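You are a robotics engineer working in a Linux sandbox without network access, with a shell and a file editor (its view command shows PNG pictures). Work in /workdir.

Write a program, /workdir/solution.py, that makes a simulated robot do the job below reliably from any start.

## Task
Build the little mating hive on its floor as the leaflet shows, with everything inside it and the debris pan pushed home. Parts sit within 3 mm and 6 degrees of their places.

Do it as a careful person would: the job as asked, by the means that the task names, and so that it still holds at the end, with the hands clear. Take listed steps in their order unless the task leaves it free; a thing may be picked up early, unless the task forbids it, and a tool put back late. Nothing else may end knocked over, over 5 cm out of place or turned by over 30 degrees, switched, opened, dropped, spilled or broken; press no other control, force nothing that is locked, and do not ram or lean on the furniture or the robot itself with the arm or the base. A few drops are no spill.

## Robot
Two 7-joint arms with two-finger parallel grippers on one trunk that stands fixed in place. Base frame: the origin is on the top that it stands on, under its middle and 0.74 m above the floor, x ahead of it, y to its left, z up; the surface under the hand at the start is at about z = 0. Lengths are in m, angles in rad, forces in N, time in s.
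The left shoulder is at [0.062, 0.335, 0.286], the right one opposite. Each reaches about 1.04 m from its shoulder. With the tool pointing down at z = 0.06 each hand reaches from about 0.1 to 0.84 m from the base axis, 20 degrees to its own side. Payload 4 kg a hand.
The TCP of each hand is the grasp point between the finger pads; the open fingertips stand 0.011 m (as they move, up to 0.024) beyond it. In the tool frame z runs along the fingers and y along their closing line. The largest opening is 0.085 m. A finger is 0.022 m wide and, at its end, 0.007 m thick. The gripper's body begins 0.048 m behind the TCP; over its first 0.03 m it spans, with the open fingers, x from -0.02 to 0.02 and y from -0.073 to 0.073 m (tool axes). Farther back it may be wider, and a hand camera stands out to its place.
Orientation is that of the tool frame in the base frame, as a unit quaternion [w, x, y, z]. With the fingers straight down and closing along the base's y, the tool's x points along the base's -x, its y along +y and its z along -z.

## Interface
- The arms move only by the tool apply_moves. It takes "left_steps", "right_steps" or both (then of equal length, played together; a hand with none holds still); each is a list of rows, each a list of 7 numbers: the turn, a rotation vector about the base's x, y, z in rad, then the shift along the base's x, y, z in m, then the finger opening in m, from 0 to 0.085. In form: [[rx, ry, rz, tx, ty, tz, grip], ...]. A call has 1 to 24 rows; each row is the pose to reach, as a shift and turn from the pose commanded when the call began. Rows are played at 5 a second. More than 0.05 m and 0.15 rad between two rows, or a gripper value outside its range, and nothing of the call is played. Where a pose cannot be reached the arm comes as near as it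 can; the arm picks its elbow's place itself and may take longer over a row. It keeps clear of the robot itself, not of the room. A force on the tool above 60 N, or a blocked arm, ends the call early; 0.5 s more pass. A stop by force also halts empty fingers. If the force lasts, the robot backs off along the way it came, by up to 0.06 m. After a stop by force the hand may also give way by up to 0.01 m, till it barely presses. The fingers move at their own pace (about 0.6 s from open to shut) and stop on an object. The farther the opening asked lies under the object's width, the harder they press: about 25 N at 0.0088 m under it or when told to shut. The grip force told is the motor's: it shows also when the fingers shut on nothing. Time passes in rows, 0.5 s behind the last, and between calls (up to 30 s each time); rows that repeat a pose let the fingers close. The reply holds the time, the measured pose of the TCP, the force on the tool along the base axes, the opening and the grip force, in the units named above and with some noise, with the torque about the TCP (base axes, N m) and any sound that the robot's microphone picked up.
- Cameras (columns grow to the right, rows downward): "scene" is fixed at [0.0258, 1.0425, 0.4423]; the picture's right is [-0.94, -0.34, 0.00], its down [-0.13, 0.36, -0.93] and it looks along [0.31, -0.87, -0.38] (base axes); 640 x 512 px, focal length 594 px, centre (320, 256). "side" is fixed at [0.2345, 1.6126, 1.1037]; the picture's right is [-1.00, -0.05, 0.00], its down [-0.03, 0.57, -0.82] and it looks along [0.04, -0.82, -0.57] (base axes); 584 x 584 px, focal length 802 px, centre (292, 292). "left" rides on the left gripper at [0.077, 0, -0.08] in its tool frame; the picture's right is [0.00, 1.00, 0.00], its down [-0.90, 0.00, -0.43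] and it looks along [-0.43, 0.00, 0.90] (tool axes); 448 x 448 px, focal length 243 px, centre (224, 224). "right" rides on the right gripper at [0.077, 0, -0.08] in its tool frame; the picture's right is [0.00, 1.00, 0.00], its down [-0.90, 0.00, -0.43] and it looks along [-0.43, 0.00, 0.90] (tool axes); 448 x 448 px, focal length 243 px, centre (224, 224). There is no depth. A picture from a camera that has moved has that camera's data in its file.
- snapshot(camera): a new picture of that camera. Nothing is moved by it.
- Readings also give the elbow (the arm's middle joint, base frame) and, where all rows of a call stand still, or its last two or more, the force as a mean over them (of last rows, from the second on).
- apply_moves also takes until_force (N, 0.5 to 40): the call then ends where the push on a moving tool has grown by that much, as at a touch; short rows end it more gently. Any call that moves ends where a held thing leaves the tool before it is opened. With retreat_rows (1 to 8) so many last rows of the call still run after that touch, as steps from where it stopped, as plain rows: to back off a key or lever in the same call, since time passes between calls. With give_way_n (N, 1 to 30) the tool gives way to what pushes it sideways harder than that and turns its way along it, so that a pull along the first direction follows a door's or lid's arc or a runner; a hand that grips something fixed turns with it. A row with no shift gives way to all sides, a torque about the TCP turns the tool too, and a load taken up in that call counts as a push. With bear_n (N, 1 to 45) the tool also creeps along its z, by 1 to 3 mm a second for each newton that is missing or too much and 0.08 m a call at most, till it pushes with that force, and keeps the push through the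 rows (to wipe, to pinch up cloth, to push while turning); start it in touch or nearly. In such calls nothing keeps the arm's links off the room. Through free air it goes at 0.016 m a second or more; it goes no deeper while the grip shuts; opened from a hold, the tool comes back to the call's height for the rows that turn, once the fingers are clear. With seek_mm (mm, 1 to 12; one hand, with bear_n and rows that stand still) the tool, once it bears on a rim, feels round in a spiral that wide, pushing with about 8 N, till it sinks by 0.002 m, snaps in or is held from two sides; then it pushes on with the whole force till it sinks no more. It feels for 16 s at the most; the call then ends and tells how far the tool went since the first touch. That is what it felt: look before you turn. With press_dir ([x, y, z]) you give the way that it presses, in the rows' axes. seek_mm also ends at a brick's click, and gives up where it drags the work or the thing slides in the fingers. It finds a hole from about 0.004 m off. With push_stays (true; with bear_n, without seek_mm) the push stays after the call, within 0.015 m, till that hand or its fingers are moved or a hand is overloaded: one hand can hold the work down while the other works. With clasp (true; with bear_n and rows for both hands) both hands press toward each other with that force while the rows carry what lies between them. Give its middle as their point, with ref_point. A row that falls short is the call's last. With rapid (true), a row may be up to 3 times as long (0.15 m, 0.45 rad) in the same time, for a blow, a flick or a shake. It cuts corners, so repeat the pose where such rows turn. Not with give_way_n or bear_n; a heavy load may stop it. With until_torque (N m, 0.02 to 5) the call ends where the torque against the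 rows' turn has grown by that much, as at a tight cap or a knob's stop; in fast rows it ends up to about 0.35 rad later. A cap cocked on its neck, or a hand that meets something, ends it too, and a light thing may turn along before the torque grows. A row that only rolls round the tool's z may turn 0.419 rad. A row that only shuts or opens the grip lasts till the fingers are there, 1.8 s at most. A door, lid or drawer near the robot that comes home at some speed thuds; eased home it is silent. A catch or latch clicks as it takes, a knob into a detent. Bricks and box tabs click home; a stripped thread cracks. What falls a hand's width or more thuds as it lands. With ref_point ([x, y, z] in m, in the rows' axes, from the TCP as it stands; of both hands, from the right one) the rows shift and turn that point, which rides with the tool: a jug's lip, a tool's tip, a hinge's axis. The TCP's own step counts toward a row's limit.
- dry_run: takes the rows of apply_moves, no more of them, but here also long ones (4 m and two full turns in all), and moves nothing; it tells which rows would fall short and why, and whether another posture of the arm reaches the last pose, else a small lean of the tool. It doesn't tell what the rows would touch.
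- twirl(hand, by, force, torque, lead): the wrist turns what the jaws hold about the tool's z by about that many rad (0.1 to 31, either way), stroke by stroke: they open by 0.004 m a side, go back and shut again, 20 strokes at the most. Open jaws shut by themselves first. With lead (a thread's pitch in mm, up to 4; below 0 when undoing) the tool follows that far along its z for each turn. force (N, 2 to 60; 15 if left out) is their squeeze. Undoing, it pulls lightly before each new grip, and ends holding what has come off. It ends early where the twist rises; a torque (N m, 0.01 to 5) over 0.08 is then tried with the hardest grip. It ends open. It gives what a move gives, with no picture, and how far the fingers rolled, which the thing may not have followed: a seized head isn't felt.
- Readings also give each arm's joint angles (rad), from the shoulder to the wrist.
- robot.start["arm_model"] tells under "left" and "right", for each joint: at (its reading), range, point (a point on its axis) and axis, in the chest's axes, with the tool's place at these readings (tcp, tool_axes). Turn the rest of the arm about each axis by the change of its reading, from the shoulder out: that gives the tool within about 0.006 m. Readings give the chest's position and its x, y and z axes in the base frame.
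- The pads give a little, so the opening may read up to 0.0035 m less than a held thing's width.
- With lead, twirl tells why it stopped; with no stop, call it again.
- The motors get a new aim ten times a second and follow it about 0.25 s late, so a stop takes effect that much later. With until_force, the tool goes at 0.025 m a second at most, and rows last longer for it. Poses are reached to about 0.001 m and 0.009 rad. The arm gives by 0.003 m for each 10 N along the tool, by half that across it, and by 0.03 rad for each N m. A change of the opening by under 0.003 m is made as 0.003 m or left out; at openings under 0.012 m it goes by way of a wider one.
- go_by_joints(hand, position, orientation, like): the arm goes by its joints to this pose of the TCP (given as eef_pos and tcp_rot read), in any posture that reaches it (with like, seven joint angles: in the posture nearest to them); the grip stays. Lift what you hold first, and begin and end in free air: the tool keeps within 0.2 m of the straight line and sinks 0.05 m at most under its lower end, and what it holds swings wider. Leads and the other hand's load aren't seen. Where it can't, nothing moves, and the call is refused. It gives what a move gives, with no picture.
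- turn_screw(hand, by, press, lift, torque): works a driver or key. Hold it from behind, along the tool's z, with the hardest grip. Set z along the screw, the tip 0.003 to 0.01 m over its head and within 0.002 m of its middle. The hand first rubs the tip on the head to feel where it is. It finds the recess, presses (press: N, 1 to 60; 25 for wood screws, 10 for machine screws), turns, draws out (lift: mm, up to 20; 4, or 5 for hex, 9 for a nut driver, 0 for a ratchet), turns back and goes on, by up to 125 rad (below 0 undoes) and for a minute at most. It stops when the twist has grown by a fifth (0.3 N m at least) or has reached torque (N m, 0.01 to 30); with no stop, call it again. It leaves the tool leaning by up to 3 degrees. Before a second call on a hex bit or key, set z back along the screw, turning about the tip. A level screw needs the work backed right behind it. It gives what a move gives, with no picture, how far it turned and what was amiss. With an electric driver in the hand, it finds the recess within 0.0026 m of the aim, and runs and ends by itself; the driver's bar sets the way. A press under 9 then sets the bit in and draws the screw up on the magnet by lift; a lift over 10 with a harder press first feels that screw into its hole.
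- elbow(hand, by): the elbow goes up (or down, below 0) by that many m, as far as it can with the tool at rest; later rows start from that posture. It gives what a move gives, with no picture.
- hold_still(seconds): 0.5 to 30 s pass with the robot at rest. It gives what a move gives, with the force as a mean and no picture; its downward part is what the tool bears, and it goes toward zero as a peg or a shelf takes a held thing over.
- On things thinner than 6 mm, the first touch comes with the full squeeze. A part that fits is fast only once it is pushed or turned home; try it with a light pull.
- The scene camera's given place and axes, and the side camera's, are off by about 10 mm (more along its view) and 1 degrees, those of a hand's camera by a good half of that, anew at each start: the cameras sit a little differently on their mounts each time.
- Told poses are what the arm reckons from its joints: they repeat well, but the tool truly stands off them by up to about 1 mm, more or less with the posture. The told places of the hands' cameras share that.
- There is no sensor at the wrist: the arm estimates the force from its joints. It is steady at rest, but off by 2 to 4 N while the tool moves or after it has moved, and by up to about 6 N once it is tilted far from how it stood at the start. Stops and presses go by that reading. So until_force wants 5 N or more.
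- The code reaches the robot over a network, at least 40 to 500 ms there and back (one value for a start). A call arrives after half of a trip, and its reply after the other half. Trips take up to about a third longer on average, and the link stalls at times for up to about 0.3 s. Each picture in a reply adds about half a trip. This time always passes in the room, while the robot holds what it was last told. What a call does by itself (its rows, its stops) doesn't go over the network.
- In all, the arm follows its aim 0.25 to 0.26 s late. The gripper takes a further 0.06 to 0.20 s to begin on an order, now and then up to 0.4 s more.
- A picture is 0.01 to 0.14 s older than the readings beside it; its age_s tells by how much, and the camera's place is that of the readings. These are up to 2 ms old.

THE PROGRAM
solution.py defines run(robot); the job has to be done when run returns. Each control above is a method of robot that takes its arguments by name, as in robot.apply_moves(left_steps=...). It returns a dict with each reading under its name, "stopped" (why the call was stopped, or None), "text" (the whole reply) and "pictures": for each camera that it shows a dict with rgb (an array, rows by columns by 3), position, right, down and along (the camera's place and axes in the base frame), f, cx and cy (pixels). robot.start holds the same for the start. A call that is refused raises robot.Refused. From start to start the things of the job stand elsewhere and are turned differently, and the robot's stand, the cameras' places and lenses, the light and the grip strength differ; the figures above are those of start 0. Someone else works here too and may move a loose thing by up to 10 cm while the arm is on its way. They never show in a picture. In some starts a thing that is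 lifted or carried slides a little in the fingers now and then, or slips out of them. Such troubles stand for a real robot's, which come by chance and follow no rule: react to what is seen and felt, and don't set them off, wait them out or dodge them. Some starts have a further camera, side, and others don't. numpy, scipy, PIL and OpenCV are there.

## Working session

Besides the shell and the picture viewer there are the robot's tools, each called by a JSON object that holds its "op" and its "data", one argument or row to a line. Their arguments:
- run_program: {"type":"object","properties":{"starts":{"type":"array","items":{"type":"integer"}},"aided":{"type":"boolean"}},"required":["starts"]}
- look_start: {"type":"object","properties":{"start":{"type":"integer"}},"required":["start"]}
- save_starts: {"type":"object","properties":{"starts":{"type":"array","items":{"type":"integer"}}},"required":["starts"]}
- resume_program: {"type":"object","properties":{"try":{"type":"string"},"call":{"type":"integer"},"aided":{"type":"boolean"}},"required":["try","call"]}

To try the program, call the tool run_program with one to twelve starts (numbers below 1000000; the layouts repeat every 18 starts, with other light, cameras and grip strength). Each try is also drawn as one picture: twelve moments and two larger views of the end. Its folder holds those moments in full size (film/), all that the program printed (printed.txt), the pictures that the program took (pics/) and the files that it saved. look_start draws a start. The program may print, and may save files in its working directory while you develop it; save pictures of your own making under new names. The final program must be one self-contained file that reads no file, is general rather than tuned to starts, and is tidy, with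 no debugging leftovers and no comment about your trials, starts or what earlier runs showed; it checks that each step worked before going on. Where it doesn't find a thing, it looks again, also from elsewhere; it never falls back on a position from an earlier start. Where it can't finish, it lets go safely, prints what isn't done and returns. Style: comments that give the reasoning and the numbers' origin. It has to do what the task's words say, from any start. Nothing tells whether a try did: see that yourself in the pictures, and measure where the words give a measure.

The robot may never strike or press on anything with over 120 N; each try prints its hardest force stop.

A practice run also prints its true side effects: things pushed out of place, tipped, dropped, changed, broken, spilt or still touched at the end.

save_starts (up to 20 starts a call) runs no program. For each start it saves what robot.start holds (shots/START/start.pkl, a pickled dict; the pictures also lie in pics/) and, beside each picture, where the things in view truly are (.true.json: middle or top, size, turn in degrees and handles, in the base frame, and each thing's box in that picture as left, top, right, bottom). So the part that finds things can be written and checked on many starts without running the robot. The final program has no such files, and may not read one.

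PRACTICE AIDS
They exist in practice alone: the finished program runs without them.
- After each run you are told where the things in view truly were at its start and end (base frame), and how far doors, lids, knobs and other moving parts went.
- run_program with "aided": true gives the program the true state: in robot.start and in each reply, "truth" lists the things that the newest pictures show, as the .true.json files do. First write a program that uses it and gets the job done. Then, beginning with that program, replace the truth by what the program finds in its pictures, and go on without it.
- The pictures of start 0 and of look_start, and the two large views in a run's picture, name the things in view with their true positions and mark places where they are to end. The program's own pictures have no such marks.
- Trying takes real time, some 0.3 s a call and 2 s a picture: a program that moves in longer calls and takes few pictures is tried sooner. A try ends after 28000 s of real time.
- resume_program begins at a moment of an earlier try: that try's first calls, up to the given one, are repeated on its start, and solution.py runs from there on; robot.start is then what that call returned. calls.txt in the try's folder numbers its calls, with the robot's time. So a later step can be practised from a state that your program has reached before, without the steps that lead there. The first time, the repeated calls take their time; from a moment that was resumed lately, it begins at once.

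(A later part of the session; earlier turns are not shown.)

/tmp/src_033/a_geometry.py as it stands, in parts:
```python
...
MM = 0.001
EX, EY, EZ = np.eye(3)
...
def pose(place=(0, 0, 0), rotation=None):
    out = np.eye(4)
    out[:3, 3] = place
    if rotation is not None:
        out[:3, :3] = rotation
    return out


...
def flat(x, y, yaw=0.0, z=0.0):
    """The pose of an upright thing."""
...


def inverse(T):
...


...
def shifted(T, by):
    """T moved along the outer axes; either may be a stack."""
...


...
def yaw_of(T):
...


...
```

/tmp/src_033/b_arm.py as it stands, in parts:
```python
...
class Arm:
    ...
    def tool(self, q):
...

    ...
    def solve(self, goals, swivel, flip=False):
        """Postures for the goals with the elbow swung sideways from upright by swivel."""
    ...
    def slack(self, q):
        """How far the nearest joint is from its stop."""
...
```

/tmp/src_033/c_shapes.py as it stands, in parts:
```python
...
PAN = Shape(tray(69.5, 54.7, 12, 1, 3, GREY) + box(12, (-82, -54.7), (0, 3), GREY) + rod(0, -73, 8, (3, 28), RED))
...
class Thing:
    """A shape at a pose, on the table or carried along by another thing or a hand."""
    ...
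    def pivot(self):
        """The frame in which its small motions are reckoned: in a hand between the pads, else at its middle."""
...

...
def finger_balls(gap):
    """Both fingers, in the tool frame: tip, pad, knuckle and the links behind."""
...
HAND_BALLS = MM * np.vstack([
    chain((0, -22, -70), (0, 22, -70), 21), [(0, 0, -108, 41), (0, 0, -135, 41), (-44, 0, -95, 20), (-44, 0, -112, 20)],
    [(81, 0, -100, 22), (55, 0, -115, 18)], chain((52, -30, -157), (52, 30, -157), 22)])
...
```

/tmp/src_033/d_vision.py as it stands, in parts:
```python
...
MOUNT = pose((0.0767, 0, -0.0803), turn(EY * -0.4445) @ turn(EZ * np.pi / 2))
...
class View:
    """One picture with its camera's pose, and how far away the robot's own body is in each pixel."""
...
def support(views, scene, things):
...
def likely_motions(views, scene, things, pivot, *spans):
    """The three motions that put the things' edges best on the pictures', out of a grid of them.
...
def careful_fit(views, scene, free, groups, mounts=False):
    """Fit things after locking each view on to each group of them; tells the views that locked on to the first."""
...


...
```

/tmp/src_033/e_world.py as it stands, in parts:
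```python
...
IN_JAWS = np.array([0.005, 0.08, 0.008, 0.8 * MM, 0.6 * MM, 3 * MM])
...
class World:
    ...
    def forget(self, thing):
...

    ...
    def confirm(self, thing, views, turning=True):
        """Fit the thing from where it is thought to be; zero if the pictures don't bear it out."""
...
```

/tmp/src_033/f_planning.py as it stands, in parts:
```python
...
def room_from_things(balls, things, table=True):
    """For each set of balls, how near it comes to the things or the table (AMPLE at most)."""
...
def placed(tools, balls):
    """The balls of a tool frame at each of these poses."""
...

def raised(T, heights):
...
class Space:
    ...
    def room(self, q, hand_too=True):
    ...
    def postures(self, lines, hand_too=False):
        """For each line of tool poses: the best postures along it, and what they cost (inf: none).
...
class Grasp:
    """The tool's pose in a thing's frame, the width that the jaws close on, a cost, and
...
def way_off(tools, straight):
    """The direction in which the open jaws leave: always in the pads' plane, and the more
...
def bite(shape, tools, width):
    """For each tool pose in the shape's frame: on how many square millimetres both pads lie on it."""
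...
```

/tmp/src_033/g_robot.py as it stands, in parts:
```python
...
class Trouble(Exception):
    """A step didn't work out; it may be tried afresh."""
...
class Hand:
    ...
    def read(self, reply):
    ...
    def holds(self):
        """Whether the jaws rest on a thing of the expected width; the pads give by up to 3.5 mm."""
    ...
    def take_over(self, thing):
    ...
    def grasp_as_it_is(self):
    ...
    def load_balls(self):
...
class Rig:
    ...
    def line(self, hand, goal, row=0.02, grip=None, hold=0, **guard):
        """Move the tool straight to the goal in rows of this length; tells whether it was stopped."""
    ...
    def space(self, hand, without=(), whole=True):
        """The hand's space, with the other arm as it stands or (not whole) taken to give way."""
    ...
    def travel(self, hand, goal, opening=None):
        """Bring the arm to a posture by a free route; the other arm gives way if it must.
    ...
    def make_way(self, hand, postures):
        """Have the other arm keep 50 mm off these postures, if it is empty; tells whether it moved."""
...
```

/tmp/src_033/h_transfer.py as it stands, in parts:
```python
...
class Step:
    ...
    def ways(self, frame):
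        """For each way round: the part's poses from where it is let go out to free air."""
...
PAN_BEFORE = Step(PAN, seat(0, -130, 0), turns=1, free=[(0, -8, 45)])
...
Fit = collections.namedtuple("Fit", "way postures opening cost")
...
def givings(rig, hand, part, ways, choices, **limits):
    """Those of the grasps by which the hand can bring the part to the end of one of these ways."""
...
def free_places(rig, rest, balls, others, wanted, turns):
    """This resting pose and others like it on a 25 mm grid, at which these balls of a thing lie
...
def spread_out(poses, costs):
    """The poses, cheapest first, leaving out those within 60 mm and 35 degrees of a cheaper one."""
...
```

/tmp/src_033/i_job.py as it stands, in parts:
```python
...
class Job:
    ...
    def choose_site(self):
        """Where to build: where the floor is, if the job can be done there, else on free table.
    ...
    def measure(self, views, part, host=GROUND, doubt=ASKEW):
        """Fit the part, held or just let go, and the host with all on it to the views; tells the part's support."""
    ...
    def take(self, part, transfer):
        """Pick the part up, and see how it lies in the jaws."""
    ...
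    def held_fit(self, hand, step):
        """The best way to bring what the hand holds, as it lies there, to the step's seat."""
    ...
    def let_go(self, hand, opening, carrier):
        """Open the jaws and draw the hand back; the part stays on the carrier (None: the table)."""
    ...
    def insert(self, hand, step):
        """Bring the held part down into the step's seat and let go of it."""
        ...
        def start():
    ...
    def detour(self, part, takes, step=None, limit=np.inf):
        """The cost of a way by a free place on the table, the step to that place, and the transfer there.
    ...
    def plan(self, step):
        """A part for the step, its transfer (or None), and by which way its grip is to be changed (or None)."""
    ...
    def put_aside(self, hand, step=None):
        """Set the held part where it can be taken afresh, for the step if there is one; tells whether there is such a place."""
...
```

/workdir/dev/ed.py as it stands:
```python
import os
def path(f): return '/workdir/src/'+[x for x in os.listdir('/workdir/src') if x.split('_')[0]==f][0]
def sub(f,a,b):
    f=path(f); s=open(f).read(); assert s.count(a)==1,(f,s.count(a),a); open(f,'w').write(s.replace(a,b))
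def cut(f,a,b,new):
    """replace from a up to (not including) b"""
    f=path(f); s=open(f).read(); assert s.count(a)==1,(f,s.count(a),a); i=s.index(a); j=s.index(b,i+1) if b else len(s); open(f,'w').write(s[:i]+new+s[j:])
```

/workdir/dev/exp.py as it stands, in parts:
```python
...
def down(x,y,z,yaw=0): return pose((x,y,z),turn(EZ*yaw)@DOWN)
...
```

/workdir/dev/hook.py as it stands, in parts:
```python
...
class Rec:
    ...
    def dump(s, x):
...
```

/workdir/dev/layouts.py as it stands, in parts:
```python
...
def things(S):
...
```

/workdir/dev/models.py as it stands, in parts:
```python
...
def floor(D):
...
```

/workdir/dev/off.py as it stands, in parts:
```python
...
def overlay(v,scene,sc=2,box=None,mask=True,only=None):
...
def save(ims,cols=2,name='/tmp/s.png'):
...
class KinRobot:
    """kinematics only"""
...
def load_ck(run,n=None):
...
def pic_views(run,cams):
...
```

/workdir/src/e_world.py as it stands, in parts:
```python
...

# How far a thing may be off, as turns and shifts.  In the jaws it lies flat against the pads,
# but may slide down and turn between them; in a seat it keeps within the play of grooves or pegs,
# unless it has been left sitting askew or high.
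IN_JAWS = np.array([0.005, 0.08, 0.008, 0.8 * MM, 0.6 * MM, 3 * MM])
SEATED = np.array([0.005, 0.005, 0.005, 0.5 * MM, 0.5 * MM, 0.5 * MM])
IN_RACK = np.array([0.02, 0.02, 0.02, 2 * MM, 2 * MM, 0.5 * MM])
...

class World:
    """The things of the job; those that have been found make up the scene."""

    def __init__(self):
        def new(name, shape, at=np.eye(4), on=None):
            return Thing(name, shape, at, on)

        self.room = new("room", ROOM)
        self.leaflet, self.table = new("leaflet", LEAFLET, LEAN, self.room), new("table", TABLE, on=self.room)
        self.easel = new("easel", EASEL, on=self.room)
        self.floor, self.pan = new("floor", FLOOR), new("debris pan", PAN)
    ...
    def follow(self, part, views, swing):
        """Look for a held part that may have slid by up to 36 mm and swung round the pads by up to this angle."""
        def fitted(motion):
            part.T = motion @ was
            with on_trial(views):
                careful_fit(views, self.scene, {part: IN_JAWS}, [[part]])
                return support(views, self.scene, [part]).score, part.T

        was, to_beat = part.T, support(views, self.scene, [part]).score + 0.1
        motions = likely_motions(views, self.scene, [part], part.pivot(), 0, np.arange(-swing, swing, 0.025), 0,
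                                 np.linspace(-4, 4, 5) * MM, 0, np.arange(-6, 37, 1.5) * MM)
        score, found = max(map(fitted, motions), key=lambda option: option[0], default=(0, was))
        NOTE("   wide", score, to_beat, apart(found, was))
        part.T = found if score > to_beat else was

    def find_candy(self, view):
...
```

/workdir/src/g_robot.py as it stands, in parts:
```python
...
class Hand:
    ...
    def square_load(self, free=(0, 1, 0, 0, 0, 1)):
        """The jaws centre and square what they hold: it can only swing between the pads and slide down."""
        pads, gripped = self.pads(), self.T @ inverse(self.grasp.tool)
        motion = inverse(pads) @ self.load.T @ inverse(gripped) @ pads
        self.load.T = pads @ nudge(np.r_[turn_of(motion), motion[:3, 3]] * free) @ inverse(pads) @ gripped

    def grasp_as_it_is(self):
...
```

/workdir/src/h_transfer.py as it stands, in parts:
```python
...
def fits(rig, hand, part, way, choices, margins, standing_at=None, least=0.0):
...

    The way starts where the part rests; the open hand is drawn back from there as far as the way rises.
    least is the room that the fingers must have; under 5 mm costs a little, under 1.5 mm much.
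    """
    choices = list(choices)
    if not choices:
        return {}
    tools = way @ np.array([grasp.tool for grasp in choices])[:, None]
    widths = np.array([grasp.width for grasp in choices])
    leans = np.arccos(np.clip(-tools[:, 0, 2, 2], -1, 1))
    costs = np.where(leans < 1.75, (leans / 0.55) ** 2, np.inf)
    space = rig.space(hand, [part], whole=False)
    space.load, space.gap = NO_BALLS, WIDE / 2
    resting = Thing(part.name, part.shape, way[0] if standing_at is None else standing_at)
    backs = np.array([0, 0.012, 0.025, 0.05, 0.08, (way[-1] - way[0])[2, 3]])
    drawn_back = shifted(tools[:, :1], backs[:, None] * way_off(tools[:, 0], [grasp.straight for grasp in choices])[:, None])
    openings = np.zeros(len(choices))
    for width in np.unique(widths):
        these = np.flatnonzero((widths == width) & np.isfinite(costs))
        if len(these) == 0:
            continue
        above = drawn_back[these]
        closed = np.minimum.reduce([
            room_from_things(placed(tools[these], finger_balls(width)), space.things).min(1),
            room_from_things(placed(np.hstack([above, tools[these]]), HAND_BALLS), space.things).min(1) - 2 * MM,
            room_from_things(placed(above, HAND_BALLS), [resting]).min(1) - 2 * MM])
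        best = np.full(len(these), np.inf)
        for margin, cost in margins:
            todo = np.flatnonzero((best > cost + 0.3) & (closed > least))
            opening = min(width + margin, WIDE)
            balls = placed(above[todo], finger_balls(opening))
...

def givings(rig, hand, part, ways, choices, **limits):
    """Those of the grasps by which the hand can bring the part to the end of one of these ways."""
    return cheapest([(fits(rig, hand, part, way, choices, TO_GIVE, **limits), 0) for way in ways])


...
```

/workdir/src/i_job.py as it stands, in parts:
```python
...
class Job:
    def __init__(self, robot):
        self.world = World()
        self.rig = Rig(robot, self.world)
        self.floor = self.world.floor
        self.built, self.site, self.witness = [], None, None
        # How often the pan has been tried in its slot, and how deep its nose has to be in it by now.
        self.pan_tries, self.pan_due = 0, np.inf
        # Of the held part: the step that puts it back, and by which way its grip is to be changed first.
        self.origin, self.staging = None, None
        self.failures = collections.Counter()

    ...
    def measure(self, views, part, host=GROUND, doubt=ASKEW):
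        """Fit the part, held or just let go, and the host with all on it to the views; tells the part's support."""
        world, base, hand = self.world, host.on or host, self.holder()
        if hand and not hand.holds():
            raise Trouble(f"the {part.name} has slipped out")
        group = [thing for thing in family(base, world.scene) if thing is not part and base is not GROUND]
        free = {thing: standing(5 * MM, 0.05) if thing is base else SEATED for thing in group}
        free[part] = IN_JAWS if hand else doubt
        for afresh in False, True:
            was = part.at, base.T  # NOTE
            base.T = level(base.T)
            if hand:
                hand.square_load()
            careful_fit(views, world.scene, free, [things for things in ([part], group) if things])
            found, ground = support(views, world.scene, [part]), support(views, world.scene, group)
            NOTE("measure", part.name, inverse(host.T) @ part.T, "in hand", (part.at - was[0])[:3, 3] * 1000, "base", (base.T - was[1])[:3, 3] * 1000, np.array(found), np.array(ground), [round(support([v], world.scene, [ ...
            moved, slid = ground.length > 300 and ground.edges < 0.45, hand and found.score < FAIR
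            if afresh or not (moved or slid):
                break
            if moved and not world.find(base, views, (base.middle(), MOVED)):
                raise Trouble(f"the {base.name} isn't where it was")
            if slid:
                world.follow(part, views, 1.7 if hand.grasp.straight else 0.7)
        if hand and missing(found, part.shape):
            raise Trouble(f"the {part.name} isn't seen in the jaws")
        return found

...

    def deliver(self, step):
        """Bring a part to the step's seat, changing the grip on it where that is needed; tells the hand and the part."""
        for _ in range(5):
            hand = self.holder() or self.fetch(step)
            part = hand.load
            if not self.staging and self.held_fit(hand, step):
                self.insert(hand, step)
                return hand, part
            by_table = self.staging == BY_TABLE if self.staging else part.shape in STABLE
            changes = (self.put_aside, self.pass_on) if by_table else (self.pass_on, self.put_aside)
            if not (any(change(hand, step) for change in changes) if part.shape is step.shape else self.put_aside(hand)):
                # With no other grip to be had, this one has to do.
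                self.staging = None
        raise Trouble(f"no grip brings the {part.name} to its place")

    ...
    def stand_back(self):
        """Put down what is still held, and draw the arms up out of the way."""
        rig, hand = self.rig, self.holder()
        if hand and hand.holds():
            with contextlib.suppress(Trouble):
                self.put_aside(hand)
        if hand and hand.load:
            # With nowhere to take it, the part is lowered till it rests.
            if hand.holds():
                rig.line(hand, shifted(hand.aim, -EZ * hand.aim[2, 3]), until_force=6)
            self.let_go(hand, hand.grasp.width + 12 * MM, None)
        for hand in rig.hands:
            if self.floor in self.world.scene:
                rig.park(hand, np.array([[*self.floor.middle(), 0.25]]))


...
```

```bash
cd /workdir; cat > /tmp/r1.py <<'EOF'
exec(open('/workdir/dev/off.py').read())
job=load_ck('035_start228',42); W=job.world; rig=job.rig
cams={h.name:h.camera for h in rig.hands}
V=pic_views('034_start228',cams)
print(len(V))
def f(x): return '<%.1f %.1f %.1f yaw %.2f tilt %.2f>' % (*(x[:3, 3] * 1000), np.degrees(yaw_of(x)), np.degrees(np.arccos(min(1, abs(x[2, 2])))))
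import builtins
def NOTE(*a): print(*[f(x) if isinstance(x,np.ndarray) and x.shape==(4,4) else x for x in a])
W.floor.T=flat(.212,.176,np.radians(173))@pose((.0165,0,0))
print(W.confirm(W.floor,V[-6:-3],False))
t=time.time(); site=job.choose_site(); print('site',f(site),time.time()-t)
part,tr,stag=job.plan(PAN_BEFORE)
print(part.name,tr.hand.name,tr.cost,stag,tr.grasp.tool, tr.take.cost, tr.give.cost)
pickle.dump(W.floor.T,open('/tmp/floorT.pkl','wb'))
hand=rig.hands[0]
p=json.load(open('/workdir/runs/034_start228/pics/102_left.json'))
T=pose(p['position'],np.array([p['right'],p['down'],p['along']]).T)@inverse(MOUNT)
print('tool',T)
print('planned',W.pan.T@tr.grasp.tool)
hand.T=T; hand.gap=.016; hand.grip=.006
q,ok=hand.arm.solve(T,0); hand.q=q[0]
pan=W.pan
hand.grasp=Grasp(inverse(shifted(pan.T,.15*EZ))@T,.016,0)
pan.T=shifted(pan.T,.15*EZ); hand.take_over(pan)
job.measure(V[-1:],pan)
print(f(pan.T), inverse(pan.at))
save([overlay(V[-1],W.scene,2,only=[pan]),overlay(V[-2],W.scene,2,only=[W.cell])])
print('held',job.held_fit(hand,PAN_BEFORE))
EOF
python3 /tmp/r1.py 2>&1 | grep -v "^orient" | cut -c1-250
```

```text
21
confirm floor <196.7 178.4 0.1 yaw 173.02 tilt 0.09> Support(score=np.float64(0.7753804366530129), edges=np.float64(0.7753804366530129), colours=np.float64(0.915615157461746), length=np.int64(15900))
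0.7753804366530129
site here <196.7 178.4 0.1 yaw 173.02 tilt 0.09> 14.236287582523545 726
site <196.7 178.4 0.1 yaw 173.02 tilt 0.09> 31.702433347702026
debris pan left 2.2260576602769087 None [[-0.9135  0.      0.4067 -0.0069]
 [ 0.      1.      0.     -0.073 ]
 [-0.4067  0.     -0.9135  0.0365]
 [ 0.      0.      0.      1.    ]] 0.5763898126643374 1.5759146601727885
tool [[ 0.8586 -0.343  -0.3811  0.3567]
 [-0.3136 -0.9393  0.1387  0.4976]
 [-0.4055  0.0005 -0.9141  0.186 ]
 [ 0.      0.      0.      1.    ]]
planned [[ 0.8583 -0.3454 -0.3796  0.3566]
 [-0.3145 -0.9385  0.1427  0.4969]
 [-0.4055 -0.0031 -0.9141  0.0363]
 [ 0.      0.      0.      1.    ]]
measure debris pan <324.7 431.0 149.5 yaw 159.68 tilt 0.00> in hand [-0.2654  0.0251  0.2757] base [0. 0. 0.] [  0.1975   0.1975   0.9304 786.    ] [0. 0. 0. 0.] [np.float64(0.2)]
   wide 0.2609987520316604 0.297526416291075 (np.float64(0.00645176842311969), 0.16554294730342806)
measure debris pan <324.8 430.9 149.3 yaw 159.72 tilt 0.00> in hand [0.2332 0.0114 0.0924] base [0. 0. 0.] [  0.213    0.213    0.9327 788.    ] [0. 0. 0. 0.] [np.float64(0.21)]
<324.8 430.9 149.3 yaw 159.72 tilt 0.00> [[-0.9185 -0.0039  0.3985 -0.0065]
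 [-0.0066  0.999   0.0016 -0.0735]
 [-0.3971  0.0011 -0.9187  0.0367]
 [ 0.      0.      0.      1.    ]]
held Fit(way=array([[[-0.9926, -0.1216, -0.0009,  0.2125],
        [ 0.1216, -0.9926, -0.0014,  0.3074],
        [-0.0008, -0.0015,  1.    ,  0.0003],
        [ 0.    ,  0.    ,  0.    ,  1.    ]],

       [[-0.9926, -0.1216, -0.0009,  0.2125],
        [ 0.1216, -0.9926, -0.0014,  0.3074],
        [-0.0008, -0.0015,  1.    ,  0.0003],
        [ 0.    ,  0.    ,  0.    ,  1.    ]],

       [[-0.9926, -0.1216, -0.0009,  0.2125],
        [ 0.1216, -0.9926, -0.0014,  0.3074],
        [-0.0008, -0.0015,  1.    ,  0.0123],
        [ 0.    ,  0.    ,  0.    ,  1.    ]],

       [[-0.9926, -0.1216, -0.0009,  0.2134],
        [ 0.1216, -0.9926, -0.0014,  0.3153],
        [-0.0008, -0.0015,  1.    ,  0.0453],
        [ 0.    ,  0.    ,  0.    ,  1.    ]]]), postures=array([[-0.1217,  0.4609,  0.0023,  2.3412,  0.1409,  0.7415,  0.1168],
       [-0.1217,  0.6073,  0.0025,  2.369 ,  0.1762,  0.5693,  0.0723],
       [-0.1217,  0.6073,  0.0025,  2.369 ,  0.1762,  0.5693,  0.0723],
       [-0.1217,  0.5673,  0.0024,  2.3637,  0.1649,  0.614 ,  0.0859],
       [-0.148 ,  0.4631,  0.0023,  2.3351,  0.1556,  0.744 ,  0.1306]]), opening=np.float64(0.022), cost=np.float64(1.1844027924140972))
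```

View /tmp/s.png

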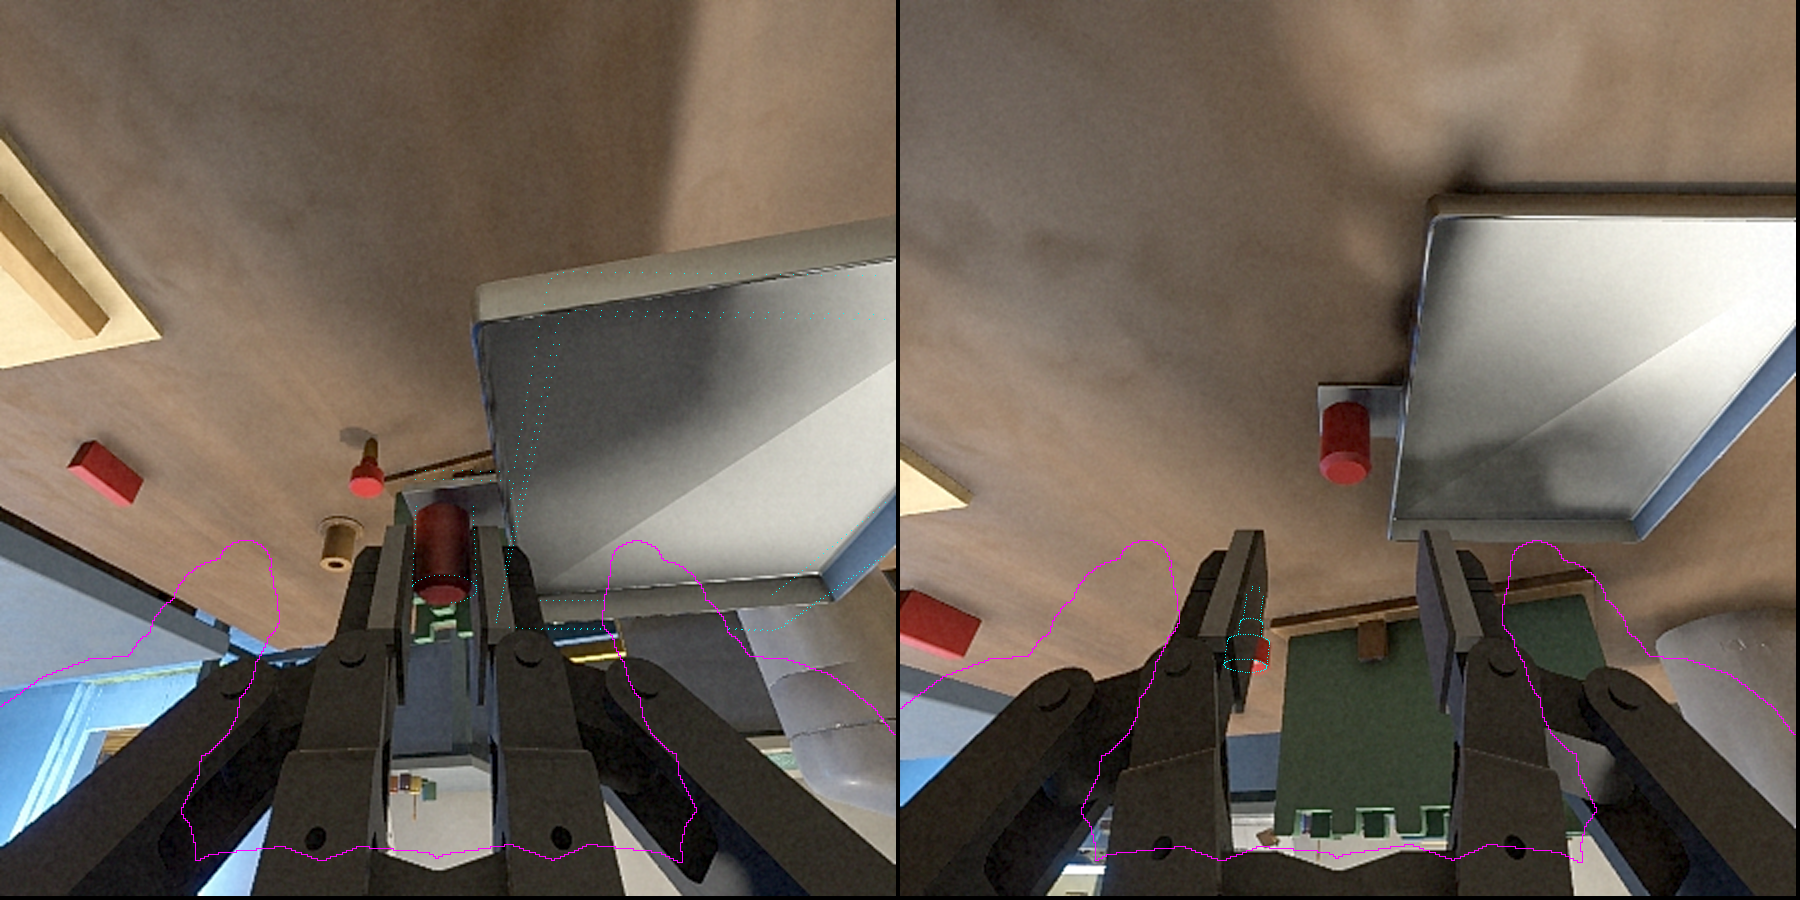

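```bash
cd /workdir; grep -n "def likely_motions" -A42 src/*.py | cut -d- -f3- | cut -c1-170; grep -n "def pivot" -B2 -A8 src/c_shapes.py; grep -n "def missing" -A10 src/d_vision.py; grep -n "^FAIR\|^GOOD\|FAIR, " src/*.py | head; grep -n "def careful_fit" -A32 src/d_vision.py
```

```text
src/d_vision.py:323:def likely_motions(views, scene, things, pivot, *spans):
    """The three motions that put the things' edges best on the pictures', out of a grid of them.

    The grid has turns about and shifts along the pivot's axes: a list of values for each.
    Round its ten highest peaks it is gone through again, three times as finely.
    """
    def scored(grid):
        rows = grid.reshape(-1, 6)
        motions = np.tile(np.eye(4), (len(rows), 1, 1))
        motions[:, :3, :3], motions[:, :3, 3] = Rotation.from_rotvec(rows[:, :3]).as_matrix(), rows[:, 3:]
        batches = np.array_split(pivot @ motions @ inverse(pivot), 1 + len(rows) // 2500)
        total, count = np.hstack([sum(view.agreement(things, scene, batch) for view in views) for batch in batches])
        # A few points may lie on edges by chance.
        return (total / (count + 30) * (count > 20)).reshape(grid.shape[:-1])

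    grid = np.stack(np.meshgrid(*spans, indexing="ij"), -1)
    scores = scored(grid)
    peaks = (scores == ndimage.maximum_filter(scores, 3)) & (scores > 0)
    if not peaks.any():
        return []
    thirds = [np.arange(-2, 3) * (span[1] - span[0]) / 3 if np.ndim(span) else [0] for span in spans]
    grid = grid[peaks][np.argsort(-scores[peaks])[:10], None] + list(itertools.product(*thirds))
    scores = scored(grid)
    return [pivot @ nudge(grid[i, scores[i].argmax()]) @ inverse(pivot) for i in np.argsort(-scores.max(1))[:3]]


def lock_on(view, scene, things):
    """The pose from which the view shows the things as they stand, or None.

    Edges lie only a few pixels apart, so a fit from one start may settle on the wrong ones.
    """
    best, best_pose, pixels = FAIR, None, np.arange(-12, 13, 1.5) / view.f
    for motion in likely_motions([view], scene, things, view.T, pixels, pixels, 0, 0, 0, 0):
        with on_trial([view]):
            view.slip = view.slip - np.r_[turn_of(inverse(view.T) @ motion @ view.T), 0, 0, 0]
            fit([view], scene, {}, things, (3, 2.5, 2, 2, 1.5, 1.5), scatter=MOUNT_SCATTER)
            found = support([view], scene, things)
            if found.score > best:
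                best, best_pose = found.score, view.T
        if best > GOOD:
            break
    return best_pose

253-        return carry(self.T, self.shape.middle)
254-
255:    def pivot(self):
256-        """The frame in which its small motions are reckoned: in a hand between the pads, else at its middle."""
257-        if self.on is None:
258-            return pose(self.middle())
259-        return pose(self.middle(), self.on.T[:3, :3]) if isinstance(self.on, Thing) else self.on.pads()
260-
261-    def turn_toward(self, T):
262-        """Of the ways round that look the same, take the one nearest to this pose."""
263-        ways = [self.T @ flat(0, 0, 2 * np.pi * i / self.shape.turns) for i in range(self.shape.turns)]
282:def missing(found, shape):
283-    """Whether pictures with a thing's place in sight speak against it.  In deep shade edges
284-    fade, but paint still tells itself from the wood all round."""
285-    painted = WOOD not in shape.colours
286-    return found.length > 60 and found.score < 0.3 and not (painted and found.colours > 0.65)
287-
288-
289-def support(views, scene, things):
290-    edge = colour = edge_count = colour_count = length = 0
291-    for view, thing in itertools.product(views, things):
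292-        to_camera = inverse(view.T) @ thing.T
src/d_vision.py:279:GOOD, FAIR = 0.68, 0.5
src/d_vision.py:354:    best, best_pose, pixels = FAIR, None, np.arange(-12, 13, 1.5) / view.f
367:def careful_fit(views, scene, free, groups, mounts=False):
368-    """Fit things after locking each view on to each group of them; tells the views that locked on to the first."""
369-    poses = {(view, i): lock_on(view, scene, group) for view in views for i, group in enumerate(groups)}
370-    locks = {(view, thing): T for (view, i), T in poses.items() if T is not None for thing in groups[i]}
371-    fit(views, scene, free, sum(groups, []), (2, 2.5, 2, 1.5, 1.5, 1.5), mounts, locks=locks)
372-    return [view for view in views if poses[view, 0] is not None]
373-
374-
375-# ----------------------------------------------------------------------------
376-# Searching.  The pictures are laid onto level planes at the heights of a thing's
377-# upper faces, and its pattern of colours and edges is slid and turned over them.
378-# ----------------------------------------------------------------------------
379-EDGE = -1
380-
381-
382-def pattern(things, cell):
383-    """Rows of x, y, height, colour (or EDGE), direction and weight, for the things seen from
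384-    above.  Their faces and edges count for them, their colour just beyond counts against."""
385-    def uncovered(points, slack):
386-        eye = 50 * EZ
387-        return np.min([t.shape.hits(carry(inverse(t.T), eye), (points - eye) @ t.T[:3, :3]) for t in things], 0) > 1 + slack
388-
389-    rows = []
390-    for thing in things:
391-        skin, edges = thing.shape.skin, thing.shape.edges
392-        skin = skin[(skin[:, 3:6] @ thing.T[2, :3] > 0.45) & (skin[:, 6] != PLAIN)]
393-        rows.append(np.c_[carry(thing.T, skin[:, :3]), skin[:, 6], np.zeros(len(skin))])
394-        along = edges[:, 3:6] @ thing.T[:3, :3].T
395-        edges = np.c_[carry(thing.T, edges[:, :3]), np.full(len(edges), EDGE), np.arctan2(along[:, 1], along[:, 0])]
396-        edges = edges[abs(along[:, 2]) < 0.3]
397-        # The lower edges of a tall thing are hidden from half of all sides.
398-        tall = thing.shape.half[2] > 7 * MM and thing.shape is not FLOOR
399-        rows.append(edges[edges[:, 2] > thing.middle()[2] * tall - MM])
```

```bash
cd /workdir; cat > /tmp/e2.py <<'EOF'
import sys; sys.path.insert(0,'dev')
from ed import *
sub('g', '''        """The jaws centre and square what they hold: it can only swing between the pads and slide down."""
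        pads, gripped = self.pads(), self.T @ inverse(self.grasp.tool)
''', '''        """The jaws centre and square what they hold: it can only swing between the pads and slide
        down.  The pan can also turn on its round knob."""
        pads, gripped = self.pads(), self.T @ inverse(self.grasp.tool)
        free = np.maximum(free, np.eye(6)[2] * (self.load.shape is PAN))
''')
sub('e', '''SEATED = np.array(''', '''ON_KNOB = np.array([0.005, 0.08, 0.04, 0.8 * MM, 0.6 * MM, 3 * MM])
SEATED = np.array(''')
sub('e', '''# How far a thing may be off, as turns and shifts.  In the jaws it lies flat against the pads,
# but may slide down and turn between them; in a seat it keeps within the play of grooves or pegs,
# unless it has been left sitting askew or high.
''', '''# How far a thing may be off, as turns and shifts.  In the jaws it lies flat against the pads,
# but may slide down and turn between them, and on a round knob also about that; in a seat it
# keeps within the play of grooves or pegs, unless it has been left sitting askew or high.
''')
sub('e', '''                careful_fit(views, self.scene, {part: IN_JAWS}, [[part]])
                return support(views, self.scene, [part]).score, part.T
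''', '''                careful_fit(views, self.scene, {part: in_jaws(part)}, [[part]])
                return support(views, self.scene, [part]).score, part.T
''')
sub('e', '''                                 np.linspace(-4, 4, 5) * MM, 0, np.arange(-6, 37, 1.5) * MM)
''', '''                                 np.linspace(-4, 4, 5) * MM, 0, np.arange(-6, 37, 1.5) * MM)
        if part.shape is PAN:
            motions += likely_motions(views, self.scene, [part], part.pivot(), 0, np.linspace(-0.3, 0.3, 13),
                                      np.arange(-0.6, 0.6, 0.025), 0, 0, np.arange(-3, 13, 1.5) * MM)
''')
sub('e', '''

class World:''', '''

def in_jaws(part):
    return ON_KNOB if part.shape is PAN else IN_JAWS


class World:''')
sub('i', '''        free[part] = IN_JAWS if hand else doubt
''', '''        free[part] = in_jaws(part) if hand else doubt
''')
sub('i', '''    def deliver(self, step):
        """Bring a part to the step's seat, changing the grip on it where that is needed; tells the hand and the part."""
        for _ in range(5):
''', '''    def lower(self, hand):
        """Lower the held part till it rests on something, and let go of it."""
        if hand.holds():
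            self.rig.line(hand, shifted(hand.aim, -EZ * hand.aim[2, 3]), until_force=6)
        self.let_go(hand, hand.grasp.width + 12 * MM, None)

    def lay_down(self, hand):
        """Lay the held part on free table just as it hangs; how it comes to rest has to be seen afterwards."""
        rig, part = self.rig, hand.load
        others = [thing for thing in self.world.scene if thing is not part and thing.on is not part]
        balls = np.vstack([HAND_BALLS, hand.load_balls()[:30]])
        rest = shifted(hand.T, -EZ * (placed(hand.T, balls) @ [0, 0, 1, -1]).min())
        for spot in itertools.islice(spread_out(*free_places(rig, rest, balls, others, 0.07, 8)), 100):
            (postures,), (cost,) = rig.space(hand, whole=False).postures(raised(spot, [0.08, 0])[None])
            if cost < 3:
                rig.make_way(hand, postures)
                rig.travel(hand, postures[0])
                self.lower(hand)
                return self.world.forget(part)

    def deliver(self, step):
        """Bring a part to the step's seat, changing the grip on it where that is needed; tells the hand and the part."""
        dead_ends = 0
        for _ in range(5):
''')
sub('i', '''                self.staging = None
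        raise Trouble(f"no grip brings''', '''                self.staging, dead_ends = None, dead_ends + 1
        if dead_ends == 5:
            # The part may not even lie in the jaws as it seems to.
            self.lay_down(hand)
        raise Trouble(f"no grip brings''')
sub('i', '''            with contextlib.suppress(Trouble):
                self.put_aside(hand)
        if hand and hand.load:
            # With nowhere to take it, the part is lowered till it rests.
            if hand.holds():
                rig.line(hand, shifted(hand.aim, -EZ * hand.aim[2, 3]), until_force=6)
            self.let_go(hand, hand.grasp.width + 12 * MM, None)
''', '''            with contextlib.suppress(Trouble):
                if not self.put_aside(hand):
                    self.lay_down(hand)
        if hand and hand.load:
            self.lower(hand)
''')
EOF
python3 /tmp/e2.py
cat > /tmp/r1.py <<'EOF'
exec(open('/workdir/dev/off.py').read())
job=load_ck('035_start228',42); W=job.world; rig=job.rig
cams={h.name:h.camera for h in rig.hands}
def f(x): return '<%.1f %.1f %.1f yaw %.2f tilt %.2f>' % (*(x[:3, 3] * 1000), np.degrees(yaw_of(x)), np.degrees(np.arccos(min(1, abs(x[2, 2])))))
def NOTE(*a): print(*[f(x) if isinstance(x,np.ndarray) and x.shape==(4,4) else x for x in a])
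W.floor.T=pickle.load(open('/tmp/floorT.pkl','rb'))
hand=rig.hands[0]
p=json.load(open('/workdir/runs/034_start228/pics/102_left.json')); p['rgb']=cv2.imread('/workdir/runs/034_start228/pics/102_left.png')[...,::-1].copy()
T=pose(p['position'],np.array([p['right'],p['down'],p['along']]).T)@inverse(MOUNT)
v=View(p,cams['left'],placed(T,np.vstack([HAND_BALLS,finger_balls(.016)])))
hand.T=T; hand.gap=.016; hand.grip=.006
q,ok=hand.arm.solve(T,0); hand.q=q[0]
pan=W.pan
hand.grasp=Grasp(inverse(shifted(pan.T,.15*EZ))@T,.016,0)
pan.T=shifted(pan.T,.15*EZ); hand.take_over(pan)
t=time.time(); job.measure([v],pan); print(time.time()-t, len(HAND_BALLS), len(PAN.balls), hand.bite())
job.measure([v],pan)
print(f(pan.T))
save([overlay(v,W.scene,2,only=[pan])],1)
h=job.held_fit(hand,PAN_BEFORE); print('held',h and h.cost)
print(job.detour(pan, {hand: {hand.grasp_as_it_is(): Fit(None, hand.q[None], 0, 0)}}, PAN_BEFORE)[0])
EOF
python3 /tmp/r1.py 2>&1 | grep -v "^orient" | cut -c1-250
```

```text
measure debris pan <324.6 431.0 149.7 yaw 159.53 tilt 0.00> in hand [-0.443   0.0304  0.1965] base [0. 0. 0.] [  0.1717   0.1717   0.9443 630.    ] [0. 0. 0. 0.] [np.float64(0.17)]
   wide 0.5736614934713589 0.2716973211271801 (np.float64(0.015070657418738819), 0.19844619078434106)
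measure debris pan <338.1 428.0 150.3 yaw 170.78 tilt 0.00> in hand [-0.6153 -0.0712  1.4109] base [0. 0. 0.] [  0.6344   0.6344   0.9456 612.    ] [0. 0. 0. 0.] [np.float64(0.63)]
2.9157793521881104 15 80 116
measure debris pan <338.0 428.0 150.0 yaw 170.89 tilt 0.00> in hand [0.0357 0.0325 0.291 ] base [0. 0. 0.] [  0.6304   0.6304   0.9447 616.    ] [0. 0. 0. 0.] [np.float64(0.63)]
<338.0 428.0 150.0 yaw 170.89 tilt 0.00>
held None
inf
```

View /tmp/s.png

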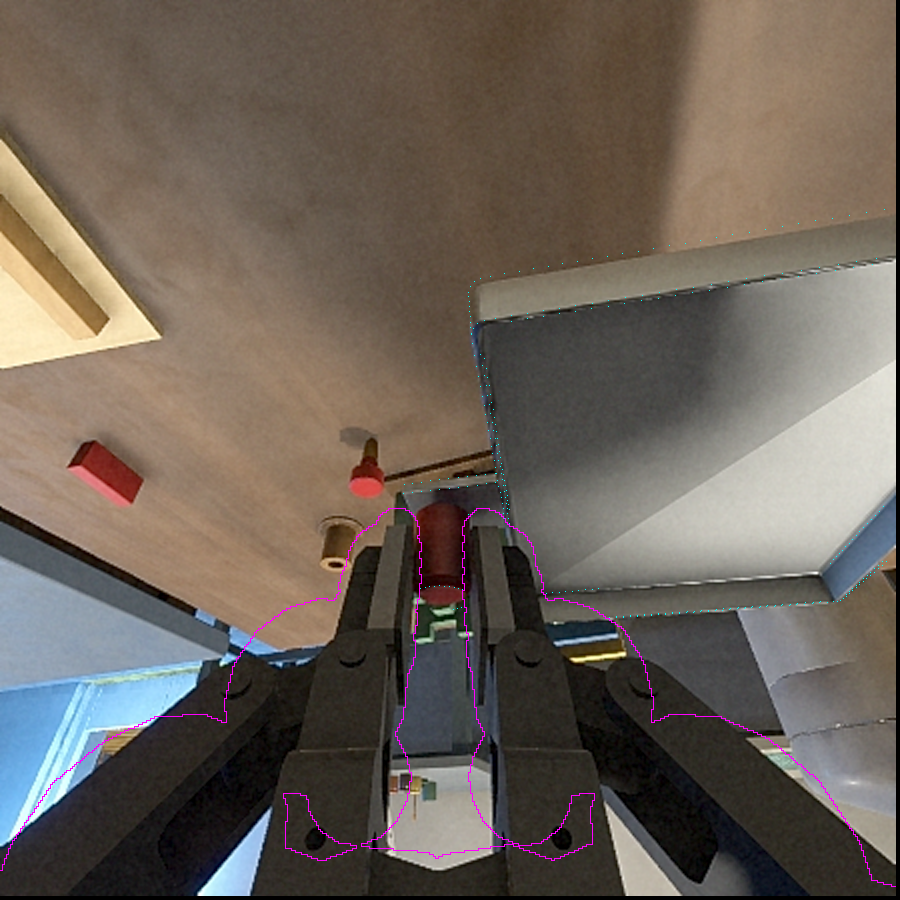

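```bash
cd /workdir; cat >> /tmp/r1.py <<'EOF'
g=hand.grasp_as_it_is(); way=job.ways(PAN_BEFORE)[0]
rest=Thing('p',PAN,way[0]); tool=way[0]@g.tool
backs=np.array([0,.012,.025,.05,.08]); above=shifted(tool[None],backs[:,None]*way_off(tool,False))
for m in (0,3.5,6,12,24): print(m, room_from_things(placed(above,finger_balls(.016+m*MM)),[rest],False)*1000)
print('hand',room_from_things(placed(above,HAND_BALLS),[rest])*1000)
sp=rig.space(hand,[pan],whole=False)
print('others',room_from_things(placed(way@g.tool,finger_balls(.016)),sp.things)*1000, room_from_things(placed(way@g.tool,HAND_BALLS),sp.things)*1000)
print(PAN.low*1000,PAN.high*1000)
EOF
python3 /tmp/r1.py 2>&1 | tail -26; grep -n "def finger_balls" -A22 src/*.py | cut -d- -f3-; grep -n "def way_off" -A10 src/*.py | cut -d- -f3-
```

```text
6 [-0.4238  2.8953  9.0853 32.2375 50.    ]
12 [-2.1194  5.8878 11.2425 33.3331 50.    ]
24 [ 2.1751 11.9188 16.5048 36.4906 50.    ]
hand [50. 50. 50. 50. 50.]
others [ 9.4452  9.4452 21.4452 38.6996] [50. 50. 50. 50.]
[[-68.5 -53.7   0. ]
 [ 68.5 -51.7   0. ]
 [-69.5 -51.7   0. ]
 [-66.5  53.7   0. ]
 [-66.5 -54.7   0. ]
 [ 63.5  48.7   0. ]
 [-69.5  48.7   0. ]
 [ 63.5 -54.7   0. ]
 [-69.5 -54.7   0. ]
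 [-12.  -82.    0. ]
 [ -8.  -81.    3. ]] [[ 68.5  53.7   1. ]
 [ 69.5  51.7  12. ]
 [-68.5  51.7  12. ]
 [ 66.5  54.7  12. ]
 [ 66.5 -53.7  12. ]
 [ 69.5  54.7  12. ]
 [-63.5  54.7  12. ]
 [ 69.5 -48.7  12. ]
 [-63.5 -48.7  12. ]
 [ 12.  -54.7   3. ]
 [  8.  -65.   28. ]]
src/c_shapes.py:281:def finger_balls(gap):
    """Both fingers, in the tool frame: tip, pad, knuckle and the links behind."""
    y, z = gap / 2 / MM, fingertip(gap) / MM
    finger = [(x, y + 3.5, z - 3.5, 3.5) for x in (-8, -2.7, 2.7, 8)]
    finger += [(x, y + 6.3, z - back, 6.3) for x in (-5.5, 5.5) for back in (12, 21, 30)]
    finger += [(x, y + 7, z - 53, 7) for x in (-13, 13)]
    finger += [(0, y + 15, z - 44, 14), (0, y / 2 + 36, z / 2 - 58, 15), (0, 47 + y / 8, -62 - 0.66 * y, 16)]
    return np.vstack([finger, np.array(finger) * [1, -1, 1, 1]]) * MM


# The palm and the gripper's body, the camera on its bracket, and the box opposite.
HAND_BALLS = MM * np.vstack([
    chain((0, -22, -70), (0, 22, -70), 21), [(0, 0, -108, 41), (0, 0, -135, 41), (-44, 0, -95, 20), (-44, 0, -112, 20)],
    [(81, 0, -100, 22), (55, 0, -115, 18)], chain((52, -30, -157), (52, 30, -157), 22)])
# The camera pole stands between the arms and leans back.
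POLE_BALLS = MM * np.vstack([chain((0, 0, 10), (0, 0, 55), 52), chain((-30, 0, 75), (-110, 0, 75), 38),
                             chain((-80, 0, 90), (-380, 0, 900), 28)])
# The robot's own planner also keeps the arms out of the space above the pole.
TRUNK_BALLS = np.vstack([POLE_BALLS, MM * chain((-200, 0, 100), (-100, 0, 850), 45)])
src/f_planning.py:213:def way_off(tools, straight):
    """The direction in which the open jaws leave: always in the pads' plane, and the more
    along the fingers the more level that lies."""
    y, z = tools[..., :3, 1], tools[..., :3, 2]
    return unit(np.where(np.array(straight)[..., None], -z, EZ - y[..., 2:] * y - abs(y[..., 2:]) * z))


def open_hand(gap):
    return np.vstack([HAND_BALLS, finger_balls(min(gap, WIDE))])
```

```bash
cd /workdir; grep -n "^class Grasp" -A14 src/f_planning.py; grep -n "^Grasp" -B3 -A3 src/f_planning.py; grep -n "least\b" src/h_transfer.py src/i_job.py src/g_robot.py; grep -n "Grasp(" src/*.py | cut -c1-170
```

```text
205:class Grasp:
206-    """The tool's pose in a thing's frame, the width that the jaws close on, a cost, and
207-    whether the open jaws come and go straight along the fingers rather than from above."""
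208-
209-    def __init__(self, tool, width, cost=0.0, straight=False):
210-        self.tool, self.width, self.cost, self.straight = tool, width, cost, straight
211-
212-
213-def way_off(tools, straight):
214-    """The direction in which the open jaws leave: always in the pads' plane, and the more
215-    along the fingers the more level that lies."""
216-    y, z = tools[..., :3, 1], tools[..., :3, 2]
217-    return unit(np.where(np.array(straight)[..., None], -z, EZ - y[..., 2:] * y - abs(y[..., 2:]) * z))
218-
219-
src/h_transfer.py:76:def fits(rig, hand, part, way, choices, margins, standing_at=None, least=0.0):
src/h_transfer.py:80:    least is the room that the fingers must have; under 5 mm costs a little, under 1.5 mm much.
src/h_transfer.py:106:            todo = np.flatnonzero((best > cost + 0.3) & (closed > least))
src/h_transfer.py:111:            feasible = (room > least) & (room_from_things(balls, [resting]).min(1) > MM)
src/i_job.py:349:        return givings(self.rig, hand, hand.load, self.ways(step), [grasp], least=-2 * MM).get(grasp)
src/i_job.py:540:        return carry(inverse(self.floor.T) @ self.world.pan.T, PAN_NOSE)[:, 1] - FLOOR.least[1]
src/i_job.py:543:        """Whether the pan lies this well in line with its slot, with its nose at least this deep in it."""
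src/g_robot.py:131:        """Go straight up till the TCP is at least this high."""
src/f_planning.py:236:            found.append(Grasp(tool, width * MM, cost + 0.5 * ((i + 1) // 2) + 75 * MM * (beyond[0] - extra)))
src/f_planning.py:287:        return [Grasp(shifted(grasp.tool, -5 * MM * EZ), grasp.width, 2.0) for grasp in GRASPS[CELL] if grasp.tool[2, 2] > 0]
src/f_planning.py:308:        found += [Grasp(tools[k], width, costs[k], True) for k in np.flatnonzero(areas > 45)[:int(120 + 4000 * (high - low).sum())]]
src/f_planning.py:318:    return Grasp(tools[room_from_things(placed(tools, finger_balls(gap)), [knob], False) > 4 * MM][-1], gap)
src/f_planning.py:323:PRESSES = [Grasp(pose(EZ * (CANDY.most[2] + 5 * MM + fingertip(5 * MM)), np.diag([-sign, sign, -1])), 5 * MM) for sign in (1, -1)]
src/g_robot.py:56:        return Grasp(inverse(self.load.at), self.grasp.width, 0, self.grasp.straight)
```

```bash
cd /workdir; cat > /tmp/e3.py <<'EOF'
import sys; sys.path.insert(0,'dev')
from ed import *
sub('f', '''    """The tool's pose in a thing's frame, the width that the jaws close on, a cost, and
    whether the open jaws come and go straight along the fingers rather than from above."""

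    def __init__(self, tool, width, cost=0.0, straight=False):
        self.tool, self.width, self.cost, self.straight = tool, width, cost, straight
''', '''    """The tool's pose in a thing's frame, the width that the jaws close on, a cost, whether the open jaws
    come and go straight along the fingers rather than from above, and how far they may brush against things."""

    def __init__(self, tool, width, cost=0.0, straight=False, slack=0.0):
        self.tool, self.width, self.cost, self.straight, self.slack = tool, width, cost, straight, slack
''')
sub('g', '''        return Grasp(inverse(self.load.at), self.grasp.width, 0, self.grasp.straight)''',
'''        """A grasp that the hand already has is put up with even where the fingers are 2 mm short of room."""
        return Grasp(inverse(self.load.at), self.grasp.width, 0, self.grasp.straight, 2 * MM)''')
sub('h', '''standing_at=None, least=0.0):''', '''standing_at=None):''')
sub('h', '''    least is the room that the fingers must have; under 5 mm costs a little, under 1.5 mm much.
''', '''    Under 5 mm of room for the fingers costs a little, under 1.5 mm much.
''')
sub('h', '''    widths = np.array([grasp.width for grasp in choices])
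    leans''', '''    widths, slacks = np.array([(grasp.width, grasp.slack) for grasp in choices]).T
    leans''')
sub('h', '''        above = drawn_back[these]
''', '''        above, slack = drawn_back[these], slacks[these]
''')
sub('h', '''(closed > least))''', '''(closed > -slack))''')
sub('h', '''            feasible = (room > least) & (room_from_things(balls, [resting]).min(1) > MM)
            total = np.where(feasible, cost + 150 * (5 * MM - room).clip(0) + 2000 * (1.5 * MM - room).clip(0), np.inf)
''', '''            lack = (MM - room_from_things(balls, [resting]).min(1)).clip(0)
            total = np.where((room > -slack[todo]) & (lack <= 2 * slack[todo]),
                             cost + 150 * (5 * MM - room).clip(0) + 2000 * (1.5 * MM - room).clip(0) + 1000 * lack, np.inf)
''')
sub('h', '''def givings(rig, hand, part, ways, choices, **limits):''', '''def givings(rig, hand, part, ways, choices):''')
sub('h', '''TO_GIVE, **limits), 0)''', '''TO_GIVE), 0)''')
sub('i', ''', [grasp], least=-2 * MM).get(grasp)''', ''', [grasp]).get(grasp)''')
EOF
python3 /tmp/e3.py; sed -i 's/^print(PAN.low.*//; s/^print(.held.,h and h.cost)//' /tmp/r1.py; cat >> /tmp/r1.py <<'EOF'
h=job.held_fit(hand,PAN_BEFORE); print('held',h and (h.cost,h.opening))
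print('aside',job.detour(pan, {hand: {hand.grasp_as_it_is(): Fit(None, hand.q[None], 0, 0)}}, PAN_BEFORE)[0])
# lay_down, by kinematics only
st=pickle.load(open('/workdir/shots/12/start.pkl','rb')); K=KinRobot(st); rig.robot=K
for hh in rig.hands: K.q[hh.name]=hh.q; hh.aim=hh.T; K.arms[hh.name]=hh.arm
K.gap['left']=.016; K.width=lambda h:.016
class Stop(Exception): pass
def lower(hand): print('lower at',f(hand.T),f(pan.T)); 
job.lower=lower
t=time.time(); job.lay_down(hand); print(time.time()-t, pan in W.scene)
EOF
python3 /tmp/r1.py 2>&1 | tail -5; cat dev/kin.py | head -60
```

```text
others [ 9.4452  9.4452 21.4452 38.6996] [50. 50. 50. 50.]
held (np.float64(1.8939453820837429), np.float64(0.0195))
aside 3.732217355453579
lower at <350.0 -200.0 120.8 yaw -135.00 tilt 23.93> <294.8 -153.7 84.8 yaw 55.95 tilt 0.00>
1.2997517585754395 False
"""whole job on a kinematic robot with perfect knowledge: tests planning only; saves the job before each step"""
exec(open('/workdir/dev/off.py').read())
import traceback
V=len(sys.argv)>2
def NOTE(*a):
    if a[0] in('TROUBLE','PASS') or (V and a[0] in ('TAKE','put down at')): print('   ',*['%.1f'%x if isinstance(x,float) else x for x in a if not (isinstance(x,np.ndarray))],flush=True)
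Job.survey=lambda s:None; Job.locate=lambda s,h,p:None; Job.measure=lambda s,*a,**k:Support(1,1,1,999); Job.pictures=lambda s,h:[]
Hand.holds=lambda s:True
def kin_job(L):
    W,_=true_world(L); r=KinRobot(pickle.load(open(f'/workdir/shots/{L}/start.pkl','rb'))); job=Job(r); job.world=job.rig.world=W; job.floor=W.floor; rig=job.rig
    for h in rig.hands:
        r.q[h.name]=h.arm.solve(pose((0.33,0.2*np.sign(h.arm.shoulder[1]),0.45),DOWN),0)[0][0]
    rig.call('hold_still',seconds=1)
    for h in rig.hands: h.aim=h.T
    return job,r
if __name__=='__main__':
  os.makedirs('/tmp/kin',exist_ok=True)
  for L in eval(sys.argv[1]):
    job,r=kin_job(L); t0=time.time(); print('==',L,flush=True)
    try:
        for k,step in enumerate(STEPS):
            job.failures.clear(); savep(job,f'/tmp/kin/{L}_{k}.pkl')
            job.persist(job.place_pan) if k==0 else job.persist(job.place,step)
        job.stand_back()
        print('   done calls',r.n,'sim %.0f cpu %.0f'%(r.t,time.time()-t0),flush=True)
    except Trouble as e: print('   GAVE UP',e,flush=True)
    except Exception: traceback.print_exc()
```

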